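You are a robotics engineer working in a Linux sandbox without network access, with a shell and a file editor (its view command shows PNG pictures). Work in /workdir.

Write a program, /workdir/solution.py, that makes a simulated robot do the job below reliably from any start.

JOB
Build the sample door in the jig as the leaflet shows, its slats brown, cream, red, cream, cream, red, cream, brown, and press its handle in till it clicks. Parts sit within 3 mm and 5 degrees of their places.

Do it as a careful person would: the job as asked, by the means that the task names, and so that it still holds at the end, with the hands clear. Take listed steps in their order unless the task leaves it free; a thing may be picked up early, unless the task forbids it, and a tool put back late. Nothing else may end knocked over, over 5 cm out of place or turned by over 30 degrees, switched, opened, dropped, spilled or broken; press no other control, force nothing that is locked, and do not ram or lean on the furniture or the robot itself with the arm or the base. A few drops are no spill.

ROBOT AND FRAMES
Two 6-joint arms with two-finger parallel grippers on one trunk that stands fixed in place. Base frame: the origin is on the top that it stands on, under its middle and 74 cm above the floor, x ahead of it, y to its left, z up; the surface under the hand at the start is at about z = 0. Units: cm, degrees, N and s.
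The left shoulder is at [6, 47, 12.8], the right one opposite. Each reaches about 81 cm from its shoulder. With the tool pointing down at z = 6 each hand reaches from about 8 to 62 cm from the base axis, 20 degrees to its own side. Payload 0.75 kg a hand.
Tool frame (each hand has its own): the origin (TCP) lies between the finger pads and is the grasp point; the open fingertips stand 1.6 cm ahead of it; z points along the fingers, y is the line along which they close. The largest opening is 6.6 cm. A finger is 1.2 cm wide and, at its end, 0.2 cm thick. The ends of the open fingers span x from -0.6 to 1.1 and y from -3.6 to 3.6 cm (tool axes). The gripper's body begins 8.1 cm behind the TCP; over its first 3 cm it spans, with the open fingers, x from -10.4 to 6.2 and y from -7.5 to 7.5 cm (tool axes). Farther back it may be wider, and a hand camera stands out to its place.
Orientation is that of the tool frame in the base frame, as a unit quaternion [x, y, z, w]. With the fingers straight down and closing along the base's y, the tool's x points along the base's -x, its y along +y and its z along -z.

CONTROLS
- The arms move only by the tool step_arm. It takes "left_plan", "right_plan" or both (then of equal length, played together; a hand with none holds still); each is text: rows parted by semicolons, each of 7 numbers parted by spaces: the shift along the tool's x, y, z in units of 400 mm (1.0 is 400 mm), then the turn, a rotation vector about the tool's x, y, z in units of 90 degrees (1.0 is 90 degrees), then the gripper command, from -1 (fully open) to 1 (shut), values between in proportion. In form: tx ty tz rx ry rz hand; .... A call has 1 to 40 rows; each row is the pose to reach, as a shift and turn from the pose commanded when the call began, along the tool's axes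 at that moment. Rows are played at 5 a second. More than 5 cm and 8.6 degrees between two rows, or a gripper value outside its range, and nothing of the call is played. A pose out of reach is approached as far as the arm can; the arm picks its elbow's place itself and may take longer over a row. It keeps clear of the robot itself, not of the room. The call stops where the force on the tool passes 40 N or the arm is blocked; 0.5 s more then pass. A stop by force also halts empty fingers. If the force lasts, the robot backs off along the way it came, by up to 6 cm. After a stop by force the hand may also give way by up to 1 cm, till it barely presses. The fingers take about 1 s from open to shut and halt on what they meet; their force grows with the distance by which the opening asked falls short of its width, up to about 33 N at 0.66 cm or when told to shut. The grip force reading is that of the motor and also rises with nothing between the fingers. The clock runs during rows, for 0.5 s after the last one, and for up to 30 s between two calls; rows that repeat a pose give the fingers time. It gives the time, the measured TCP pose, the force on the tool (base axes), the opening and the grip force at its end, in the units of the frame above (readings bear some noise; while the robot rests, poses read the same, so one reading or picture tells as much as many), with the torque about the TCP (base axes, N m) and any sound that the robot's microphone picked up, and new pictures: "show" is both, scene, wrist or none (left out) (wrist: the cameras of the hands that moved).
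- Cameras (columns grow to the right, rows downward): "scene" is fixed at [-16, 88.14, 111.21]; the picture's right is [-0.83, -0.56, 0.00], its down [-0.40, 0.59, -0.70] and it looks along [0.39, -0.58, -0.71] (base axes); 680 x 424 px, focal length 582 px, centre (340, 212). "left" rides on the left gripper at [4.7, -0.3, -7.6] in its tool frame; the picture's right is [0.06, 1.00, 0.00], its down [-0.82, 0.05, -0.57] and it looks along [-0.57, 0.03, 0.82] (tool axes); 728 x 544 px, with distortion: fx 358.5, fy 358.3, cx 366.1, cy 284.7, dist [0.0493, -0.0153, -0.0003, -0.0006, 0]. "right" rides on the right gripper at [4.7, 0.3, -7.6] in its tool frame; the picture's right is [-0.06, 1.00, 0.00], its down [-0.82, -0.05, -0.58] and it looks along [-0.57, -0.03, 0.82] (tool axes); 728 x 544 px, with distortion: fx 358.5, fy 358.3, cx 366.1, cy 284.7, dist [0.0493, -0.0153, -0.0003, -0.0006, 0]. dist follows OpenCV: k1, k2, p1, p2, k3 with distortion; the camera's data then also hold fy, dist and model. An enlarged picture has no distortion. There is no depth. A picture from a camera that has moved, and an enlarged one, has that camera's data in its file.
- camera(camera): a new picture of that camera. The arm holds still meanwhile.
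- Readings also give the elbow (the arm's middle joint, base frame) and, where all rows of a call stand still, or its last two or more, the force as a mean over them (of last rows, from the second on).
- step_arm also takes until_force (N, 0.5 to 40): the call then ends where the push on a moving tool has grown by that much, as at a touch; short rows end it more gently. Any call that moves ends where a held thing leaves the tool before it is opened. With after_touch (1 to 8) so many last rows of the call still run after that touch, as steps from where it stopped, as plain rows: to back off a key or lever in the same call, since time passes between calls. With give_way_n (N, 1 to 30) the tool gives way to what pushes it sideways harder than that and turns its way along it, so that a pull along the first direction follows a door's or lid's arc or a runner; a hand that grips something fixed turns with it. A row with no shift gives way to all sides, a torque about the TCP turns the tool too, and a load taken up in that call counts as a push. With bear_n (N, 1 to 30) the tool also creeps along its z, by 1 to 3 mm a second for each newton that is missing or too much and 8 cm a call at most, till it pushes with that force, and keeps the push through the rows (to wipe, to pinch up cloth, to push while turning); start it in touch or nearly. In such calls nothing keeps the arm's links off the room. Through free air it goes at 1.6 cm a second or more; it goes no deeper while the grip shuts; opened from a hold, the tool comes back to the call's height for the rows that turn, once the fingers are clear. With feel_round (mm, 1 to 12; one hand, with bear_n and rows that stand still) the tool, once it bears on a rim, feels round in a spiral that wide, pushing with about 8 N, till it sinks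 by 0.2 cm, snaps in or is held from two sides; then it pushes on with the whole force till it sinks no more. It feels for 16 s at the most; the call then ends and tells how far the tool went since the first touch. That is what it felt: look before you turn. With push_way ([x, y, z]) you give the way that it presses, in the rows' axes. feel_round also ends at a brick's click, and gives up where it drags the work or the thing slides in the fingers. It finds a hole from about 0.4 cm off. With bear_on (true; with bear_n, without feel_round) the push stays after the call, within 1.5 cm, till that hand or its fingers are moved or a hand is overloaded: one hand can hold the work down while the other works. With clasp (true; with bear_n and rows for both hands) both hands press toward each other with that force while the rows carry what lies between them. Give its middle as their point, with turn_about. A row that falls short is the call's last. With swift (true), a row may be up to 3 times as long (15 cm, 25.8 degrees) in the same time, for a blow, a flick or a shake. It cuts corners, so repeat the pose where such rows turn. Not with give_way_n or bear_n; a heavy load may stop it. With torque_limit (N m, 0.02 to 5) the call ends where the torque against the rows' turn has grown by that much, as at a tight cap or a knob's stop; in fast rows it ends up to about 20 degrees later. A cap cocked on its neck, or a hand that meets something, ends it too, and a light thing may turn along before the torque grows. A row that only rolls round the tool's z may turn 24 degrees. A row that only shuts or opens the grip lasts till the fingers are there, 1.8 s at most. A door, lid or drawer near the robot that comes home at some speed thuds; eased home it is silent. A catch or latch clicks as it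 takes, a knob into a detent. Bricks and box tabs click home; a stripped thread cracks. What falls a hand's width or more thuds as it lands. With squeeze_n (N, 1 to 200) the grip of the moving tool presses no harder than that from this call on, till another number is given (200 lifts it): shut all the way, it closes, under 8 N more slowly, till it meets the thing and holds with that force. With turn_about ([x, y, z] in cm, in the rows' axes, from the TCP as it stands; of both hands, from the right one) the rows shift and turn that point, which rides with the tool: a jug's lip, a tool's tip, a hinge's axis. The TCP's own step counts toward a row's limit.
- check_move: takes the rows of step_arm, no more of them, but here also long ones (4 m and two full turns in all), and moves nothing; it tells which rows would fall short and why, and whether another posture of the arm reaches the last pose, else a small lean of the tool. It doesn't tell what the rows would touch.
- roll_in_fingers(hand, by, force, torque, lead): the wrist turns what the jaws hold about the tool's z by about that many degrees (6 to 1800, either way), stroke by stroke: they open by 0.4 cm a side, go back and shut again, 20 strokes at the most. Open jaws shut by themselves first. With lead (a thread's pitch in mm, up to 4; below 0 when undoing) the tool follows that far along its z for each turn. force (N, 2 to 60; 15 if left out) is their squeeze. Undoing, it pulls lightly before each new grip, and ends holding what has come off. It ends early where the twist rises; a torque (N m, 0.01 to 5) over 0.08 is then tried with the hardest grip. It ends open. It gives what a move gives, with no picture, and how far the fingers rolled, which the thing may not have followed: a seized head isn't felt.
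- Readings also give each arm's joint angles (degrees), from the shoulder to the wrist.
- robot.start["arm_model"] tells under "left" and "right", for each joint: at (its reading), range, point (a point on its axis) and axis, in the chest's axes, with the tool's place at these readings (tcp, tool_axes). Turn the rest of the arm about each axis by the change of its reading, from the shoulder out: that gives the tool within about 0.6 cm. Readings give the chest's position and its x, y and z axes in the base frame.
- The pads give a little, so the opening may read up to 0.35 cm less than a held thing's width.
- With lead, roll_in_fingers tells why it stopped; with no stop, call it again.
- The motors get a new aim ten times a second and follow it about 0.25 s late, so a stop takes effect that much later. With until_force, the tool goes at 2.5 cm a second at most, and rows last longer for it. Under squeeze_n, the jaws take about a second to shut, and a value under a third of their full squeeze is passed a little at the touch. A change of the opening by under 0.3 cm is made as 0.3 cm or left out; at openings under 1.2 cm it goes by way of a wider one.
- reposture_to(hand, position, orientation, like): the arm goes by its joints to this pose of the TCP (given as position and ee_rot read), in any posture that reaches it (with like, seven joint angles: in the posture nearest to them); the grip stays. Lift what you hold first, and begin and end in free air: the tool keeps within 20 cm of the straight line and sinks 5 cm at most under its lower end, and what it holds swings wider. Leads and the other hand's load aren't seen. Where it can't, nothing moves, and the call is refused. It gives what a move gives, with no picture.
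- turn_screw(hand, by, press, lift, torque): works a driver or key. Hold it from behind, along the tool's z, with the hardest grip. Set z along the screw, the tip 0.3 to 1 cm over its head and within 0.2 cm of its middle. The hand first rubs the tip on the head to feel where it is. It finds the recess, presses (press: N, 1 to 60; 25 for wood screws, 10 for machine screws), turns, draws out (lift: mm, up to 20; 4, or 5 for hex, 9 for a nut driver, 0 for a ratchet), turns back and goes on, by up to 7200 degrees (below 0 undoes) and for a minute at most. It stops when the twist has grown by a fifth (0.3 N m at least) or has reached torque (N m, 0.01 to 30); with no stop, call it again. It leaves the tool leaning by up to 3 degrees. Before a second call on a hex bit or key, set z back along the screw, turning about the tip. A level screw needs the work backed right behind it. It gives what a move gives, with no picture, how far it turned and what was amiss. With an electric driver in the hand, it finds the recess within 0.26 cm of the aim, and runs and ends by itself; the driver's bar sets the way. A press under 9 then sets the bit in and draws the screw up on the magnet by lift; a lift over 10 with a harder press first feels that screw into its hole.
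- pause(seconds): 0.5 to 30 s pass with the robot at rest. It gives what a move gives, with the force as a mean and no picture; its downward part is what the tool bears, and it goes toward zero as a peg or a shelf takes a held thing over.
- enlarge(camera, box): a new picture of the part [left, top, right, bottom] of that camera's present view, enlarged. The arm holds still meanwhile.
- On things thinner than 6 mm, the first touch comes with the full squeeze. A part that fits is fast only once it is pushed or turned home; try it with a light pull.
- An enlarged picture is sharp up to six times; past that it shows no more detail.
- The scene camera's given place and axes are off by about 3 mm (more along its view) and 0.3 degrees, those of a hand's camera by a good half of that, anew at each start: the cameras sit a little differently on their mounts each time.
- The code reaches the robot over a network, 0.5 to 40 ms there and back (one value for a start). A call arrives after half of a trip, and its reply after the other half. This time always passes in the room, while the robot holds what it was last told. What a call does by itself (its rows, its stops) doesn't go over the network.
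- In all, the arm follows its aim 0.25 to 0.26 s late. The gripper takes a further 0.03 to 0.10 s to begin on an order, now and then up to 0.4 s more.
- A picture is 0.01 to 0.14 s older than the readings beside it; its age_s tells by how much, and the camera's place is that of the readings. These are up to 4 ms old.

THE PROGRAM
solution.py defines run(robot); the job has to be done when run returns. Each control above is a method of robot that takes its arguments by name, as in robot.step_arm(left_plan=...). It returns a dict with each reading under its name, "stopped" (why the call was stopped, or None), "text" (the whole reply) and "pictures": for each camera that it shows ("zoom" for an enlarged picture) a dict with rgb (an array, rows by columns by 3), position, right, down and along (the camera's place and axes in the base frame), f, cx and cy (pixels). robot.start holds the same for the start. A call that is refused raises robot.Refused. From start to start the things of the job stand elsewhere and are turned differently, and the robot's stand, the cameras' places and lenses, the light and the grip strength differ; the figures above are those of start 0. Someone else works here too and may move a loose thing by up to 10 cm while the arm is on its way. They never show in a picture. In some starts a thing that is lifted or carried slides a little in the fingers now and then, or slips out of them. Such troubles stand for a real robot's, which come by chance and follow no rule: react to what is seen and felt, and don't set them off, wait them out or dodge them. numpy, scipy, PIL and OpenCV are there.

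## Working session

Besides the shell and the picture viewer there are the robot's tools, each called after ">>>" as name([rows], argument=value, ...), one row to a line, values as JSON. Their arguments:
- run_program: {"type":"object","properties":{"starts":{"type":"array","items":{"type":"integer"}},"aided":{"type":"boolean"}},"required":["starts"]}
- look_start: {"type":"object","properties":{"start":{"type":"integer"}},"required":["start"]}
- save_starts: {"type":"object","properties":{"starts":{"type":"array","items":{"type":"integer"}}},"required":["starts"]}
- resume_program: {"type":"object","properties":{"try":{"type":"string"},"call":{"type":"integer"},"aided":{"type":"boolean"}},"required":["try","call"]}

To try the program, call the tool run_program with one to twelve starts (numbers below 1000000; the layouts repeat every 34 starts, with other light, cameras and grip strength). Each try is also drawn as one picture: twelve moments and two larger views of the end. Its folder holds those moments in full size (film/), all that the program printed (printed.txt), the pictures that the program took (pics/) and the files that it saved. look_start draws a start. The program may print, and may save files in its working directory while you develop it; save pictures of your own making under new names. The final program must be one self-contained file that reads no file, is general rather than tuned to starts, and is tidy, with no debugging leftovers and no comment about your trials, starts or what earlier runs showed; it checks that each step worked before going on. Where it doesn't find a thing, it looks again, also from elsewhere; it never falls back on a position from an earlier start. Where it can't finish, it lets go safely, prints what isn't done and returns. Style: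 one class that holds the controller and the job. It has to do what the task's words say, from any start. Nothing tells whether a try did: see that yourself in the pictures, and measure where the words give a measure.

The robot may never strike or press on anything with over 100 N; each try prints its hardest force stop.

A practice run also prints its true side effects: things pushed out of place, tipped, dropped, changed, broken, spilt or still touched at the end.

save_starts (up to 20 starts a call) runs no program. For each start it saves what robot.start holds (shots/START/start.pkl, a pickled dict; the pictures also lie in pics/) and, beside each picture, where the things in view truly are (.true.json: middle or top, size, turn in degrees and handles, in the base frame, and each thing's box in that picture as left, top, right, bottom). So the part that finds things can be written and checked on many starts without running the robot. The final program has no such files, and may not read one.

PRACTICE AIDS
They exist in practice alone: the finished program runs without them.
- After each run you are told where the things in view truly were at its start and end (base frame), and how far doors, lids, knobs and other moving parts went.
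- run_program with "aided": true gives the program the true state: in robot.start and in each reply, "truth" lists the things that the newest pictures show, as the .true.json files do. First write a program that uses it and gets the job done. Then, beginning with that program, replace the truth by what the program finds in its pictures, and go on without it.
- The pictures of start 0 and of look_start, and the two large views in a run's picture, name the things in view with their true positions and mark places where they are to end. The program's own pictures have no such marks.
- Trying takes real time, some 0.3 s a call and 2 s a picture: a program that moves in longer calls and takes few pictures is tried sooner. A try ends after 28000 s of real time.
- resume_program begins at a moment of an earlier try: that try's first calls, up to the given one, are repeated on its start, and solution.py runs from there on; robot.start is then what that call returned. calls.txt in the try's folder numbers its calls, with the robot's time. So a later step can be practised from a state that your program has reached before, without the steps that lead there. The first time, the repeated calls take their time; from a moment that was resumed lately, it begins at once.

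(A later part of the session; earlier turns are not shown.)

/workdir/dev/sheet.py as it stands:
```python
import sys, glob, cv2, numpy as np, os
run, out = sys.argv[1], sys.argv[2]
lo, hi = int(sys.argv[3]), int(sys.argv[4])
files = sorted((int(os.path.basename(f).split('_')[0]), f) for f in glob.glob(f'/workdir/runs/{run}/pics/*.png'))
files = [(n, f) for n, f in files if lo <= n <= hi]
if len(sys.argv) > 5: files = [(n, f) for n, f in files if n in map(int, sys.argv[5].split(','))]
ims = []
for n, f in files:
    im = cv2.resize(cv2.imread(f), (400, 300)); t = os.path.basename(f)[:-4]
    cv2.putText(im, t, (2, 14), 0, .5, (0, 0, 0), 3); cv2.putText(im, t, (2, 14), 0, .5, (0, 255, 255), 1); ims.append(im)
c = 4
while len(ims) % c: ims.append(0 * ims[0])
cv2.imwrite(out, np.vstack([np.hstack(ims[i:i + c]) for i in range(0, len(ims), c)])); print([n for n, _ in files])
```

```bash
cd /workdir && cat src/b_vision.py
```

```text
# ---------------------------------------------------------------- fitting shapes to pictures

def view_of(picture):
    tone = cv2.GaussianBlur(16 * np.sqrt(picture["rgb"].astype(np.float32)), (0, 0), 0.7)
    lens = picture.get("dist")
    return Record(tone=tone, size=np.array(tone.shape[1::-1]), screens=[],
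                  pose=frame(picture["position"], [picture[axis] for axis in ("right", "down", "along")]),
                  focal=np.array([picture["f"], picture.get("fy", picture["f"])]),
                  centre=np.array([picture["cx"], picture["cy"]]) - 0.5, lens=np.zeros(4) if lens is None else lens[:4])


def project(view, points, pose=None):
    """The pixels of points; those behind the camera land far outside the picture."""
    local = carry(inverse(view.pose if pose is None else pose), points)
    x, y = np.moveaxis(local[..., :2] / np.maximum(local[..., 2:], 0.5), -1, 0)
    k1, k2, p1, p2 = view.lens
    r = np.minimum(x * x + y * y, 2.5)
    scale = 1 + k1 * r + k2 * r * r
    bent = np.stack([x * scale + 2 * p1 * x * y + p2 * (r + 2 * x * x),
                     y * scale + 2 * p2 * x * y + p1 * (r + 2 * y * y)], -1)
    return np.where(local[..., 2:] > 0.5, bent * view.focal + view.centre, -1e4)


def in_picture(view, pixels, border=3):
    return ((pixels > border) & (pixels < view.size - border)).all(-1)


def sample(image, pixels):
    places = pixels.reshape(len(pixels), -1, 2).astype(np.float32)
    values = cv2.remap(image, places, None, cv2.INTER_LINEAR, borderMode=cv2.BORDER_REPLICATE)
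    return values.reshape(*pixels.shape[:-1], -1)


def screens_of(view, bodies):
    return solids([(view.pose @ T, boxes) for T, boxes in view.screens] + [(b.pose, b.shape.boxes) for b in bodies])


def freedom(movers, about, spread):
    """Lets views and bodies move together in the frame about, by six standard deviations or a matrix root."""
    root = np.diag(spread)[:, np.nonzero(spread)[0]] if np.ndim(spread) == 1 else spread
    return Record(movers=movers, about=about.copy(), root=np.array(root, float))


def visible_sites(view, bodies, others, freedoms):
    """The edge pieces that a view should show, and how each freedom moves them across themselves, in pixels."""
    packed, rows = screens_of(view, bodies + others), []
    for number, body in enumerate(bodies):
        sites, R = body.shape.sites, body.pose[:3, :3]
        middle, half = carry(body.pose, sites.middle), sites.half @ R.T
        ends = np.stack([middle - half, middle + half])
        pixels = project(view, ends)
        seen = in_picture(view, pixels).all(0) & (length(pixels[1] - pixels[0]) > 1.5)
        for end in ends:
            seen[seen] = ~hidden(packed, (end + 0.06 * sites.out @ R.T)[seen], view.pose[:3, 3])
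        middle, along = middle[seen], (pixels[1] - pixels[0])[seen] / 2
        pixel, normal = project(view, middle), unit(along[:, ::-1] * (-1, 1))
        pull = np.stack([((project(view, middle + 1e-3 * e) - pixel) * normal).sum(-1) * 1e3 for e in np.eye(3)], -1)
        slopes = []
        for free in freedoms:
            sign = any(m is body for m in free.movers) - any(m is view for m in free.movers)
            twist = np.radians(np.cross(middle - free.about[:3, 3], pull))
            slopes.append(sign * np.hstack([pull @ free.about[:3, :3], twist @ free.about[:3, :3]]) @ free.root)
        rows.append((pixel, along, normal, np.hstack(slopes), length(pull), sites.edge[seen] + 1000 * number))
    return Record(**dict(zip(("pixel", "along", "normal", "slope", "scale", "edge"), map(np.concatenate, zip(*rows)))))


def edge_strength(view, sites, offsets):
    """The colour step across each site at these offsets, with only its peaks kept apart, in units of the noise."""
    line = sites.pixel[:, None] + np.linspace(-1, 1, 7)[:, None] * sites.along[:, None]
    across = offsets[:, None] * sites.normal[:, None]
    sides = [sample(view.tone, line[:, None] + (across + side * sites.normal[:, None])[:, :, None]).mean(2)
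             for side in (-0.75, 0.75)]
    strength = length(sides[1] - sides[0]) / view.noise
    peak = np.zeros(strength.shape, bool)
    peak[:, 1:-1] = (strength[:, 1:-1] >= strength[:, 2:]) & (strength[:, 1:-1] > strength[:, :-2])
    return strength, peak & in_picture(view, sites.pixel[:, None] + across, 1)


def edge_candidates(view, sites):
    """For each edge of the shapes, the straight lines in the picture that it may be."""
    reach = int(np.clip(3 * length(sites.slope).max(), 5, 70))
    strength, peak = edge_strength(view, sites, np.arange(-reach, reach + 1.0))
    evidence = np.where(peak, np.clip(np.log(strength / 2.5 + 1e-6), -0.5, 1.6), -0.5)
    evidence = np.maximum(evidence, maximum_filter(evidence, (1, 3)) * 0.8 - 0.1)
    evidence = np.pad(evidence, ((0, 0), (reach + 2, reach + 2)), constant_values=-0.5)
    lines = []
    for edge in np.unique(sites.edge):
        index = np.nonzero(sites.edge == edge)[0]
        slope, run = sites.slope[index[[0, -1]]], length(sites.pixel[index] - sites.pixel[index[0]])
        spread, swing = length(slope.mean(0)) + 1, length(slope[1] - slope[0]) / 2 + 0.3
        limits = np.minimum([3 * spread, 3 * swing], reach).astype(int)
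        offset, tilt = np.meshgrid(*[np.arange(-limit, limit + 1) for limit in limits])
        place = offset[..., None] + tilt[..., None] * (2 * run / max(run[-1], 1e-6) - 1)
        score = evidence[index, np.rint(place).astype(int) + 2 * reach + 2].sum(-1) * 2.2 / len(index) ** 0.5
        rank = score - 0.5 * (offset / spread) ** 2 - 0.5 * (tilt / swing) ** 2
        good = (rank == maximum_filter(rank, (5, 3))) & (score > 0.7)
        best = np.argsort(-rank[good])[:7]
        if len(best):
            lines.append(Record(slope=slope, ends=np.stack([offset - tilt, offset + tilt], -1)[good][best],
                                score=score[good][best], noise=0.9 + 0.03 * spread + 0.015 * sites.scale[index].mean()))
    return lines


def best_match(lines, start, width=150):
    """Beam search for the choice of lines that one motion explains best."""
    mean, spread, score = -start[None], np.eye(len(start))[None], np.zeros(1)
    for line in sorted(lines, key=lambda line: -line.score.max()):
        cross = spread @ line.slope.T
        weight = inverse(line.slope @ cross + line.noise ** 2 * np.eye(2))
        miss = line.ends - (mean @ line.slope.T)[:, None]
        gain = (line.score - 0.5 * (miss @ weight * miss).sum(-1)
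                + 0.5 * np.log(np.linalg.det(weight) * line.noise ** 4)[:, None])
        sure = (np.linalg.det(weight) * line.noise ** 4 > 0.1) & (gain.max(1) > 0)
        options = score[:, None] + np.c_[np.where(sure, -1e3, 0), np.where(gain > -4, gain, -1e3)]
        keep = np.argsort(-options.ravel())[:width]
        parent, choice = np.divmod(keep[options.ravel()[keep] > options.max() - 40], options.shape[1])
        blend = (cross @ weight)[parent] * (choice > 0)[:, None, None]
        mean = mean[parent] + (blend @ miss[parent, choice - 1][..., None])[..., 0]
        spread, score = spread[parent] - blend @ np.swapaxes(cross[parent], 1, 2), options[parent, choice]
    return start + mean[0]


def fit_edges(views, bodies, others, freedoms):
    """Moves views and bodies, as their freedoms allow, till the bodies' edges lie on those in the pictures.

    The other bodies only hide edges. Each body gets the number of its pieces of edge that were in view and the
    share of them that was found; each freedom gets its step and the covariance that is left of that step.
    """
    starts = {id(mover): (mover, mover.pose.copy()) for free in freedoms for mover in free.movers}
    cuts = np.cumsum([0] + [free.root.shape[1] for free in freedoms])
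    state = np.zeros(cuts[-1])
    offsets = np.arange(-4, 4.1, 0.5)
    for view in views:
        view.noise = max(1.0, np.median(length(view.tone[::5, 2::5] - view.tone[::5, :-2:5])) * 0.5)
    for tolerance in (None, None, 1.5, 1.0, 0.7, 0.7):
        sights = [(view, visible_sites(view, bodies, others, freedoms)) for view in views]
        sights = [(view, sites) for view, sites in sights if len(sites.edge)]
        if tolerance is None:
            state = best_match([line for sight in sights for line in edge_candidates(*sight)], state)
        else:
            normal, pull, tally = np.eye(len(state)), -state, np.zeros((2, len(bodies)))
            for view, sites in sights:
                strength, peak = edge_strength(view, sites, offsets)
                noise = tolerance * (0.8 + 0.01 * sites.scale)
                near = peak * np.minimum(strength, 8) / (1 + (offsets / noise[:, None]) ** 2)
                pick = np.clip(near.argmax(1), 1, len(offsets) - 2)
                low, top, high = (strength[np.arange(len(pick)), pick + k] for k in (-1, 0, 1))
                miss = offsets[pick] + np.clip(0.25 * (low - high) / np.minimum(low - 2 * top + high, -1e-6), -0.5, 0.5)
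                real = np.clip(top / 3 - 0.6, 0, 1) * peak.any(1)
                weight = real / (noise ** 2 + miss ** 2)
                normal += sites.slope.T @ (sites.slope * weight[:, None])
                pull += sites.slope.T @ (weight * miss)
                found = (real > 0.3) & (abs(miss) < 2 * noise)
                tally += [np.bincount(sites.edge // 1000, w, len(bodies)) for w in (None, found)]
            state = state + np.linalg.solve(normal, pull)
        for mover, pose in starts.values():
            mover.pose = pose
        for free, a, b in zip(freedoms, cuts, cuts[1:]):
            free.step = free.root @ state[a:b]
            for mover in free.movers:
                mover.pose = free.about @ pose_of(free.step) @ inverse(free.about) @ mover.pose
    for free, a, b in zip(freedoms, cuts, cuts[1:]):
        free.left = free.root @ inverse(normal)[a:b, a:b] @ free.root.T
    for body, shown, found in zip(bodies, *tally):
        body.shown, body.found = shown, found / max(shown, 1)


# ---------------------------------------------------------------- finding things in a picture

EDGE_BINS = 12
# How much lighter, redder and yellower than the bench each stuff looks, as logarithms.
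TINTS = {
    "bench": box((-1.2, 0.17), (-0.09, 0.055), 0.13),
    "cream": box((0.11, 1), (-0.17, 0.08), (-0.11, 0.3)),
    "red": box((-1.5, 0.2), (0.28, 1), (-0.2, 0.4)),
    "brown": box((-2, -0.2), (0.05, 0.28), (-0.2, 0.2)),
    "oak": box((-1.3, -0.04), (0.025, 0.22), (-0.2, 0.17)),
    "brass": box(3, (-0.3, 0.6), (0.25, 3)),
    "green": box((-1.3, 0.2), (-0.7, -0.16), 0.3),
    "paper": box((-0.45, 1.5), (-0.3, 0.02), (-0.7, -0.1)),
}
STUFFS = {"slat": ("cream", "red", "brown"), "rail": ("oak",), "slotted rail": ("oak",), "stile": ("oak",),
          "handle": ("brass",), "stand": ("green",), "jig": ("green",), "leaflet": ("paper",)}


def on_level(view, pixels, height):
    """The points at this height that the pixels show; rays that never get there land far away."""
    matrix = np.array([[view.focal[0], 0, view.centre[0]], [0, view.focal[1], view.centre[1]], [0, 0, 1]])
    flat = cv2.undistortPoints(pixels.reshape(-1, 1, 2).astype(float), matrix, np.array(view.lens, float))[:, 0]
    rays = (np.c_[flat, np.ones(len(flat))] @ view.pose[:3, :3].T).reshape(pixels.shape[:-1] + (3,))
    return view.pose[:3, 3] + rays * (height - view.pose[2, 3]) / np.minimum(rays[..., 2:], -1e-3)


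def on_bench(points):
    return (abs(points[..., :2] - (28, 0)) < (42, 62)).all(-1)


def tints_of(view, bench):
    """How much lighter, redder and yellower each pixel is than the bench around it; bench marks every fourth pixel."""
    red, green, blue = np.moveaxis(2 * np.log(view.tone + 8), -1, 0)
    tints = np.dstack([green, red - green, green - blue])
    coarse, unclipped = tints[2::4, 2::4], view.tone[2::4, 2::4, 0] < 252
    wooden = bench & unclipped & (coarse[..., 1] > 0.02) & (coarse[..., 2] > 0.03)
    base = np.zeros_like(coarse) + np.median(coarse[wooden] if wooden.any() else coarse.reshape(-1, 3), 0)
    for spread, dark, light in ((16, -0.6, 0.4), (9, -0.3, 0.2), (6, -0.17, 0.12)):
        off = coarse - base
        off[..., 1:] *= unclipped[..., None]
        plain = bench & (abs(off[..., 1:]) < (0.04, 0.08)).all(-1) & (off[..., 0] > dark) & (off[..., 0] < light)
        sums = np.dstack([off, np.ones_like(off[..., 0])]) * plain[..., None]
        near, wide = (cv2.GaussianBlur(sums, (0, 0), s) for s in (spread, 20))
        base += np.dstack([near[..., :1] / (near[..., 3:] + 0.02), wide[..., 1:3] / (wide[..., 3:] + 0.02)])
    tints -= cv2.resize(base, view.size)
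    tints[..., 1] = np.where(view.tone[..., 0] < 252, tints[..., 1], np.maximum(tints[..., 1], 0))
    return tints


def likeness(tints, stuff):
    """From 1 where the tints lie well within those of this stuff to -1 where they lie well outside."""
    low, high = TINTS[stuff]
    return np.clip((np.minimum(tints - low, high - tints) / (0.08, 0.025, 0.05)).min(-1), -1, 1)


def look_up(view, points):
    x, y = np.moveaxis(np.rint(project(view, points)).clip(0, view.size - 1).astype(int), -1, 0)
    return view.tints[y, x], view.free[y, x]


def hollow_score(view, model, poses):
    """From 1 where a shape's slot or groove shows dark between its lips to -1 where it should show and doesn't."""
    spots = [(x, y, model.half[2]) for y in (0, -0.6, 0.6) for x in np.linspace(-0.9, 0.9, 8) * model.hollow]
    tints, seen = (a.reshape(len(poses), 3, 8, -1) for a in look_up(view, carry(poses, spots)))
    darker = tints[:, 1:, :, 0].min(1) - tints[:, 0, :, 0]
    facing = unit(carry(inverse(poses), view.pose[None, :3, 3]))[:, 0, 2]
    return (np.clip(darker / 0.12 - 1, -1, 1) * seen.all((1, 3))).mean(1) * np.clip(facing / 0.25 - 0.6, 0, 1)


def shows_slot(view, pose):
    """Whether a close view shows the slot, a narrow stripe, in the top of a rail; None if it doesn't tell."""
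    spots = carry(pose, [(x, y, 1.5) for y in np.linspace(-0.6, 0.6, 13) for x in np.linspace(-2.7, 2.7, 10)])
    pixels, eye = project(view, spots), view.pose[:3, 3]
    seen = (in_picture(view, pixels) & ~hidden(screens_of(view, []), spots, eye)).reshape(13, -1).all(0)
    if seen.sum() < 3 or unit(eye - pose[:3, 3]) @ pose[:3, 2] < 0.3:
        return None
    tones = sample(view.tone, pixels.reshape(13, -1, 2))[:, seen]
    middle = tones[4:-4]
    contrast = np.median(((middle - tones[:-8]) * (middle - tones[8:])).sum(-1) / (middle ** 2).sum(-1), 1).max()
    return True if contrast > 0.075 ** 2 else False if contrast < 0.045 ** 2 else None


def outline_score(view, model, stuffs, poses):
    """For poses of a shape: how well the picture bears them out, the stuff that fits best and the share in view."""
    sites = model.sites
    middle, half, out = sites.middle[sites.convex], sites.half[sites.convex], sites.out[sites.convex]
    facing = unit(carry(inverse(poses), view.pose[None, :3, 3]) - middle) * out
    which, site = np.nonzero(facing.max(-1) > 0)
    front, back = facing[which, site].max(-1), facing[which, site].min(-1)
    centres, halves, outs = (carry(poses, middle + step)[which, site] for step in (0, half, 0.3 * out))
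    centre, along = project(view, centres), project(view, halves) - project(view, centres)
    x, y = np.rint(centre).clip(0, view.size - 1).astype(int).T
    edge = view.edges[np.rint(np.arctan2(along[:, 1], along[:, 0]) / np.pi * EDGE_BINS).astype(int) % EDGE_BINS, y, x]
    weight = np.minimum(length(along) / 2.5, 1) * np.minimum(front / 0.3, 1) * np.where(half[site, 0] > 0, 1, 1.5)
    tints, free = look_up(view, outs)
    rim = weight * view.free[y, x] * free * (back < 0) * (centres[:, 2] < 8)

    def mean(values, weights):
        return np.bincount(which, values * weights, len(poses)) / (np.bincount(which, weights, len(poses)) + 1.5)
    top, seen = look_up(view, carry(poses, top_of(model, poses[0])))
    fills = np.array([(likeness(top, stuff) * seen).sum(1) / (seen.sum(1) + 1.5) for stuff in stuffs])
    around = np.max([likeness(tints, ground) for ground in view.grounds], 0)
    score = 2 * mean(edge, weight * view.free[y, x]) + 1.5 * fills.max(0) + mean(around, rim)
    score += 0.7 * hollow_score(view, model, poses) if model.hollow else 0
    return score / 4.5, fills.argmax(0), mean(view.free[y, x], weight)


def prepare_search(view, bodies, ledges=()):
    """Gives a view its line segments and maps of its edges, its tints and what the bodies and the robot leave free.

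    The bodies' green tops at the heights in ledges count as free, too.
    """
    grid, packed = np.stack(np.meshgrid(*[np.arange(2, n, 4) for n in view.size]), -1), screens_of(view, bodies)

    def open_down_to(height):
        return ~hidden(packed, on_level(view, grid, height).reshape(-1, 3), view.pose[:3, 3]).reshape(grid.shape[:2])
    areas = [open_down_to(0)] + [open_down_to(height + 0.05) & ~open_down_to(height - 0.05) for height in ledges]
    areas = [cv2.erode(area.astype(np.uint8), np.ones((3, 3))) for area in areas]
    view.tints = tints_of(view, (areas[0] > 0) & on_bench(on_level(view, grid, 0)))
    view.grounds = ("bench", "green") if ledges else ("bench",)
    view.free = cv2.resize(sum(areas), view.size, interpolation=cv2.INTER_NEAREST) > 0
    view.free[:3], view.free[-3:], view.free[:, :3], view.free[:, -3:] = False, False, False, False
    gx, gy = (cv2.Sobel(view.tone, -1, *order, scale=1.5 / 8) for order in ((1, 0), (0, 1)))
    maps, steps, total = [], np.linspace(-3.5, 3.5, 15), np.ones((1, 3))
    for angle in np.arange(EDGE_BINS) * np.pi / EDGE_BINS:
        cos, sin, streak = float(np.cos(angle)), float(np.sin(angle)), np.zeros((9, 9), np.float32)
        np.add.at(streak, tuple(np.rint(4 + np.outer((sin, cos), steps)).astype(int)), 1 / len(steps))
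        across, along = (np.sqrt(cv2.transform(cv2.filter2D(a * gx + b * gy, -1, streak) ** 2, total))
                         for a, b in ((-sin, cos), (cos, sin)))
        ridge = across - 0.7 * cv2.GaussianBlur(across, (0, 0), 3.0) - along
        evidence = np.clip(np.log(np.maximum(ridge, 1e-3) / 1.5), -1, 1.2)
        maps.append(np.maximum(evidence, cv2.dilate(evidence, np.ones((3, 3))) - 0.4))
    view.edges = np.array(maps)
    finder = cv2.createLineSegmentDetector(quant=1.2)
    found = [finder.detect(view.tone[..., k].astype(np.uint8))[0] for k in (0, 2)]
    segments = np.concatenate([np.zeros((0, 1, 4))] + [lines for lines in found if lines is not None]).reshape(-1, 2, 2)
    middle = segments.mean(1).astype(int).clip(0, view.size - 1)
    view.segments = segments[view.free[middle[:, 1], middle[:, 0]] & (length(segments[:, 1] - segments[:, 0]) > 18)]


def guesses(view, model, rest):
    """Poses of a resting shape that put one of its long edges on a line segment of the picture, from either end."""
    sites, segments, poses = model.sites, np.concatenate([view.segments, view.segments[:, ::-1]]), []
    for edge in np.unique(sites.edge[sites.convex & (sites.half[:, 0] > 0)]):
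        middles, halves = sites.middle[sites.edge == edge], sites.half[sites.edge == edge]
        half = halves.sum(0) / 0.72
        ends = carry(rest, middles.mean(0) + np.array([-half, half]))
        for start, stop in (ends, ends[::-1]) if half[0] > 0.6 * model.half[0] else ():
            first, share = on_level(view, segments[:, 0], start[2]), np.ones(len(segments))
            for _ in range(3):
                height = start[2] + np.minimum(share, 1)[:, None] * (stop[2] - start[2])
                run = on_level(view, segments[:, 1], height) - first
                share = length(run) / length(stop - start)
            found = shift(*first.T) @ turn("z", heading_of(run) - heading_of(stop - start)) @ shift(*-start)
            poses.append(found[(share > 0.2) & (share < 1.15) & on_bench(found[:, :3, 3])])
    return np.concatenate(poses)


def polish(view, kind, rest, poses, random):
    """Moves places on the bench to where the picture bears a resting thing out best; gives them as sightings."""
    model, stuffs, sway = SHAPES[kind], STUFFS[kind], (np.arange(24) % 2)[:, None]
    for scale in (1, 0.6, 0.3, 0.15):
        along, across, angle = random.normal(0, scale, (3, 24, len(poses))) * (np.arange(24) > 0)[:, None]
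        tries = poses @ shift(1.6 * along * (1 - 0.8 * sway), 0.25 * across * sway, 0) @ turn("z", 1.5 * angle * sway)
        rated = [a.reshape(24, -1) for a in outline_score(view, model, stuffs, tries.reshape(-1, 4, 4) @ rest)]
        best = (rated[0] + 0.3 * np.minimum(rated[2], 0.6)).argmax(0)
        poses, scores, choices, shares = (a[best, np.arange(len(poses))] for a in (tries, *rated))
    ranks = scores + 0.6 * shares - 0.005 * length(poses[:, :3, 3] - view.pose[:3, 3])
    return [Record(kind=kind, shape=model, pose=pose @ rest, stuff=stuffs[choice], score=score, share=share, rank=rank,
                   inspected=False, examined=False)
            for pose, choice, score, share, rank in zip(poses, choices, scores, shares, ranks)]


def search(view, kind, rest, random, count=20):
    """The likely sightings of a resting thing in a prepared view."""
    poses, best = guesses(view, SHAPES[kind], rest) if len(view.segments) else [], []
    if len(poses):
        top, seen = look_up(view, carry(poses @ rest, top_of(SHAPES[kind], rest)[::4]))
        poses = poses[np.max([((likeness(top, stuff) > 0) * seen).sum(1) for stuff in STUFFS[kind]], 0) >= 2]
    if len(poses):
        score, _, share = outline_score(view, SHAPES[kind], STUFFS[kind], poses @ rest)
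        rank = score + 0.3 * np.minimum(share, 0.6)
        while len(best) < count and rank.max() > 0.25:
            best.append(poses[rank.argmax()])
            near = inverse(best[-1]) @ poses
            rank[(abs(near[:, :2, 3]) < (3, 0.5)).all(1) & (near[:, 0, 0] > 0.995)] = -np.inf
    return polish(view, kind, rest, np.array(best), random) if best else []


def covered(view, thing, others):
    """The share of a thing's top that lies, in the picture, within the other things."""
    if not others:
        return 0.0
    eye, spots = view.pose[:3, 3], carry(thing.pose, top_of(thing.shape, thing.pose))
    beyond = eye + (spots - eye) * (1 + 8 / length(spots - eye))[:, None]
    return hidden(solids([(other.pose, other.shape.bounds + [[-0.2], [0.2]]) for other in others]), beyond, eye).mean()


def overlap(view, thing, other):
    return max(covered(view, thing, [other]), covered(view, other, [thing]))
```

```bash
cd /workdir && cat dev/t_replay.py; echo ------; cat dev/t_support.py; echo ------; cat dev/build.py; echo -----; cat dev/harness.py | head -80; sed -n 87,103p src/c_control.py; sed -n 1,41p src/c_control.py; python dev/sheet.py 061_start158 /tmp/s158.png 0 70
```

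```text
from harness import *
import fake,glob
M=fake.M; globals().update({k:v for k,v in M.__dict__.items() if k[0]!='_'})
ims=[]
for run in sys.argv[1:]:
    st=int(run.split('start')[-1]); d=DoorBuilder(fake.Fake(st%34)); n,m=restore(d,f'../runs/{run}/ck_survey.pkl'); V=pickle.load(open(f'../runs/{run}/V.pkl','rb')); d.loose=[]; d.fixtures.pop('stand',0)
    d.jig.shape=SHAPES['jig']; T=true_parts(M,st); t=time.time()
    for i,v in enumerate(V[m:]):
        v.tone=cv2.GaussianBlur(16*np.sqrt(v.rgb.astype(np.float32)),(0,0),.7); v.pose=d.camera_pose(v.hand,v.read); d.notice(v)
        if not d.missing() and 'stand' in d.fixtures and 'first' not in d.__dict__: d.first=i+1; print('  complete at',i+1,compare(M,d,T))
    print(run,len(V)-m,compare(M,d,T),'%.1fs/view'%((time.time()-t)/(len(V)-m)))
    print('   ',[(p.kind[:5],p.stuff[:2],round(float(p.score),2),round(float(p.share),2),round(float(p.rank),2)) for p in d.loose if p.kind!='slat' or p.rank<1.2])
------
from ck import *
run='054_start117'; P=pictures(run); C=calls(run)
T=harness.true_parts(M,117)
for first,kind in ((51,'rail'),(69,'stile'),(85,'rail'),(63,'rail')):
    d=load(run,97); ns=[n for n in P if n>=first][:3]
    truth=[M.Record(kind=t.kind,shape=t.shape,stuff={'walnut':'brown','maple':'cream','cherry':'red'}.get(t.wood,t.wood),pose=M.shift(0,.2,0)@t.pose,examined=False,rank=1.2) for t in T]
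    d.loose=[]; d.missing=lambda: {(kind,'oak'):1}
    V=[view_at(d,run,n,P,C) for n in ns]
    S=d.strays(V[0]); d.loose=truth
    for v in V[1:]: M.prepare_search(v,d.fixed(),M.LEDGES)
    spot={51:(46,-34),69:(12.6,-31),85:(38.5,-33.6),63:(13.4,-26.5)}[first]
    S=[s for s in S if M.length(s.pose[:2,3]-spot)<6][:6]
    d.loose=[t for t in truth if M.length(t.pose[:2,3]-spot)>6]
    s=d.locate(S,V) if S else None
    if s is None: print(first,ns,len(S),'none'); continue
    print(first,ns,s.kind,s.pose[:3,3],'support %.2f'%d.support(s,V),[(t.kind,round(d.support(t,V),2)) for t in truth if min(M.overlap(v,s,t) for v in V)>.5])
------
import glob,sys,types
def source(): return ''.join(open(f).read() for f in sorted(glob.glob('/workdir/src/*.py')))
def load(text=None):
    M=types.ModuleType('door'); sys.modules['door']=M; text=text or source()
    import linecache; linecache.cache['door.py']=(len(text),None,text.splitlines(True),'door.py')
    exec(compile(text,'door.py','exec'),M.__dict__); plain=M.view_of
    def view_of(p): v=plain(p); v.rgb=p['rgb']; return v
    M.view_of=view_of; return M
-----
import sys,os,time,pickle,builtins,traceback,numpy as np
sys.path.insert(0,'/workdir/dev')
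import build
np.set_printoptions(suppress=True,linewidth=220,precision=2)
class Wrap:
    def __init__(s,robot):
        s._r=robot; s.start=robot.start; s.Refused=robot.Refused; s.n=0; s.calls=[]; s.truth=robot.start.get('truth'); s.time=0; s.real=0
    def __getattr__(s,name):
        f=getattr(s._r,name)
        def call(**k):
            t=time.time(); r=f(**k); s.n+=1; s.real+=time.time()-t; s.time=r.get('time_s',s.time)
            if r.get('truth'): s.truth=r['truth']
            s.calls.append((s.n,name,k,{a:b for a,b in r.items() if a!='pictures'})); return r
        return call
LOG=None
def log(*a):
    global LOG
    LOG=LOG or open('dev.txt','w'); builtins.print(*a,file=LOG,flush=True)
def truth_things(w):
    t=w.truth
    return t['things'] if isinstance(t,dict) else t
def parts_from_truth(M,things):
    out=[]; fx=[]
    for t in things:
        n=t['name']; x,y,z=t['centre']; T=M.shift(x,y,0)@M.turn('z',t['yaw'])
        if n=='leaflet':
            fx=[(T@M.turn('z',180)@M.shift(0,9.6,0)@M.turn('x',27),M.box(21.5,(-15,0.2),(0,30))),(np.eye(4),M.box((x+10,100),100,(0,100)))]; continue
        kind='slat' if 'slat' in n else 'slotted rail' if 'slotted' in n else 'rail' if 'rail' in n else 'stile' if 'stile' in n else 'handle'
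        sh=M.SHAPES[kind]
        T=T@M.shift(0,0,sh.half[2]) if kind not in('stile','handle') else T@M.shift(0,0,.95)@M.turn('z',90)@M.turn('x',-90) if kind=='stile' else T@M.shift(0,0,.68)@M.turn('x',92)
        out.append(M.Record(kind=kind,wood=n.split()[0] if kind=='slat' else 'brass' if kind=='handle' else 'oak',shape=sh,pose=T))
    return out,fx
def places(M,jig):
    out=[('stile','oak',jig@M.turn('z',a)@M.shift(M.POCKET_MIDDLE,0,12.82)@M.turn('y',-90)) for a in(0,180)]; z=3.
    for k,w in[('rail','oak')]+[('slat',w) for w in'walnut maple cherry maple'.split()]+[('rail','oak')]+[('slat',w) for w in'maple cherry maple walnut'.split()]+[('slotted rail','oak')]:
        h=M.SHAPES[k].half[2]; out.append((k,w,jig@M.shift(0,0,z+h))); z+=2*h
    return out+[('handle','brass',jig@M.shift(0,0,z+1.05))]
import cv2,show
def instrument(M,w):
    """logs fits and steps"""
    fit=M.fit_edges; M.NFIT=0; os.makedirs('fits',exist_ok=True)
    def fit_edges(views,bodies,others,freedoms,*a,**k):
        M.NFIT+=1; tones=[v.tone for v in views]
        if M.SAVE:
            big=[{k:v.__dict__.pop(k) for k in('tone','tints','edges','free') if k in v.__dict__} for v in views]
            blob=pickle.dumps((views,bodies,others,freedoms))
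            for v,t in zip(views,big): v.__dict__.update(t)
        t=time.time(); r=fit(views,bodies,others,freedoms,*a,**k)
        log(f'  fit {M.NFIT} call {w.n}',' '.join(f'{b.shown:.0f}:{b.found:.2f}' for b in bodies),'|',' '.join(str(f.step) for f in freedoms[:M.NSTEP]),'%.1fs'%(time.time()-t))
        fresh=M.LASTFIT!=w.n; M.LASTFIT=w.n
        if M.SAVE and fresh and bodies[0].found<0.8 and bodies[0].shown>0: open(f'fits/{M.NFIT:03d}.pkl','wb').write(blob)
        if M.SAVE and (fresh or bodies[0].found>0.6): cv2.imwrite(f'fits/{M.NFIT:03d}.jpg',np.hstack([cv2.resize(show.overlay(M,v,bodies,others),(728,544)) for v in views]))
        return r
    M.fit_edges=fit_edges; M.SAVE=True; M.NSTEP=3; M.LASTFIT=-1
    def wrap(name,after=None):
        f=getattr(M.DoorBuilder,name)
        def g(s,*a,**k):
            if not after: log(name,[x if isinstance(x,str) else getattr(x,'kind','') for x in a if isinstance(x,str) or hasattr(x,'kind')],'call',w.n,'t',w.time,'real',round(w.real))
            n=w.n; r=f(s,*a,**k)
            if after: after(s,r,w.n-n,*a)
            return r
        setattr(M.DoorBuilder,name,g)
    for n in('inspect','examine','drag','pick','hand_over','watch','confirm','press','put_down','finish','straighten','square','step_aside'): wrap(n)
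    M.DoorBuilder.trace=lambda s,*a: log('  trace',*[np.round(x,2) if isinstance(x,(float,list,np.ndarray)) else x for x in a])
    M.print=lambda *a: (log('PRINT',*a),builtins.print(*a))
    wrap('sight_built',lambda s,r,n,*a: log('  heights',r))
    adv=M.DoorBuilder.advance
    def advance(s):
        checkpoint(s,w,str(w.n),quiet=True); log('STEP',len(s.built),s.holder(),'call',w.n,'t',w.time)
        if s.confirmed>=getattr(M,'STOP',99): raise RuntimeError('enough')
        adv(s)
    M.DoorBuilder.advance=advance
    def settled(s,r,n,h,tool,*a): d,an=M.apart(s.tool(h),tool); log(f'  settle {h[0]} {r:.2f} n={n} {d:.2f} {an:.2f}')
    wrap('settle',settled)
    wrap('grip',lambda s,r,n,h,o: log(f'  grip {h[0]} {o:.1f} -> {s.width(h)} F {s.reading[h+"_grip_force"]} n={n}'))
    def sent(s,r,n,h,*a):
        if not r: log('  STOP',h,'call',w.n,s.read_joints(h).round(),s.tool(h)[:3,3].round(),s.reading['stopped'],[l for l in s.reading['text'].split('\n') if l and not l.startswith(('left_','right_','chest','time','stops so far')) and 'joints allow a turn' not in l])
        else:
            l=[l for l in s.reading['text'].split('\n') if l and not l.startswith(('left_','right_','chest','time','stops so far')) and 'joints allow a turn' not in l]
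            if l: log('  note',l)
    def take_picture(self, hand, points=None):
        """A picture from a hand; with points, enlarged to just hold them."""
        if points is None:
            picture = self.robot.camera(camera=hand)["pictures"][hand]
        else:
            lens = self.arms[hand].lens
            pixels = project(lens, points, self.tool(hand) @ self.mount(hand)).clip(0, lens.size)
            half = lens.size * np.clip((np.ptp(pixels, axis=0) / lens.size).max() / 2, 0.12, 0.5)
            middle = ((pixels.min(0) + pixels.max(0)) / 2).clip(half, lens.size - half)
            window = np.rint(np.r_[middle - half, middle + half]).astype(int).tolist()
            picture = self.robot.enlarge(camera=hand, box=window)["pictures"]["zoom"]
        view = view_of(picture)
        view.hand, view.read = hand, joints_for(shoulder_of(hand), view.pose @ inverse(self.arms[hand].mount))
        view.pose = self.camera_pose(hand, view.read)
        view.screens = self.screens(hand, view.pose)
        return view



# ---------------------------------------------------------------- the controller and the job

# What may be amiss in an arm, as standard deviations: its foot, its camera's mount, and for each joint an offset,
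# a give under load and a wave. The first three numbers place both arms against the jig.
ARM_DOUBT = np.r_[0.25, 0.25, 0.2, 0.2, 0.2, 0.2, 0.17, 0.17, 0.2, 0.2, 0.2, 0.2,
                  1.5, 1.5, 1.5, 3, 3, 3, 0, 0.1, 0.1, 0.7, 0.7, 0.7, [0.25] * 12]
DOUBT = np.r_[2, 2, 4, ARM_DOUBT, ARM_DOUBT]
CAMERA_DOUBT = np.array([0.12, 0.12, 0.12, 0.15, 0.15, 0.15])
JOINT_WEIGHT = np.array([1.3, 1.2, 1.0, 0.5, 0.6, 0.35])
FRICTION, SAG = np.array([0.13, 0.6, 0.42, 0.17, 0.17, 0.15]), 0.14
BENCH = np.stack(np.meshgrid(np.arange(-6, 70, 3.0), np.arange(-60, 58, 3.0), 0, indexing="ij"), -1)[:, :, 0]
PARKED = {hand: np.array([0.0, -25, 105, 0, 100, 0]) for hand in HANDS}


class Setback(Exception):
    """A step didn't work out; the job goes on from what is then seen."""


class Stuck(Exception):
    """The job can't go on."""


class DoorBuilder:
    def __init__(self, robot):
        self.robot, self.reading = robot, robot.start
        self.random = np.random.default_rng(1)
        self.errors, self.doubt = np.zeros(len(DOUBT)), np.diag(DOUBT ** 2)
        self.arms = {}
        for hand in HANDS:
            tool, lens = self.read_pose(hand), view_of(robot.start["pictures"][hand])
            self.arms[hand] = Record(aim=tool, adrift=True, goal=self.read_joints(hand), way=np.zeros(6),
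                                     trim=np.zeros(6), opening=OPEN, held=None,
                                     mount=inverse(tool) @ lens.pose, lens=lens)
        self.jig, self.loose, self.built, self.confirmed, self.clicked = None, [], [], 0, False
        self.fixtures, self.unseen, self.surveyed = {}, np.ones(BENCH.shape[:2]), False
        self.disturbed, self.failed_grasps = False, []

    # ------------------------------------------------------------ where the arms truly are

[0, 0, 0, 3, 6, 8, 11, 15, 18, 23, 25, 29, 32, 34, 37, 39, 42, 44, 47, 49, 52, 54, 57, 59, 62, 64, 67, 69]
```

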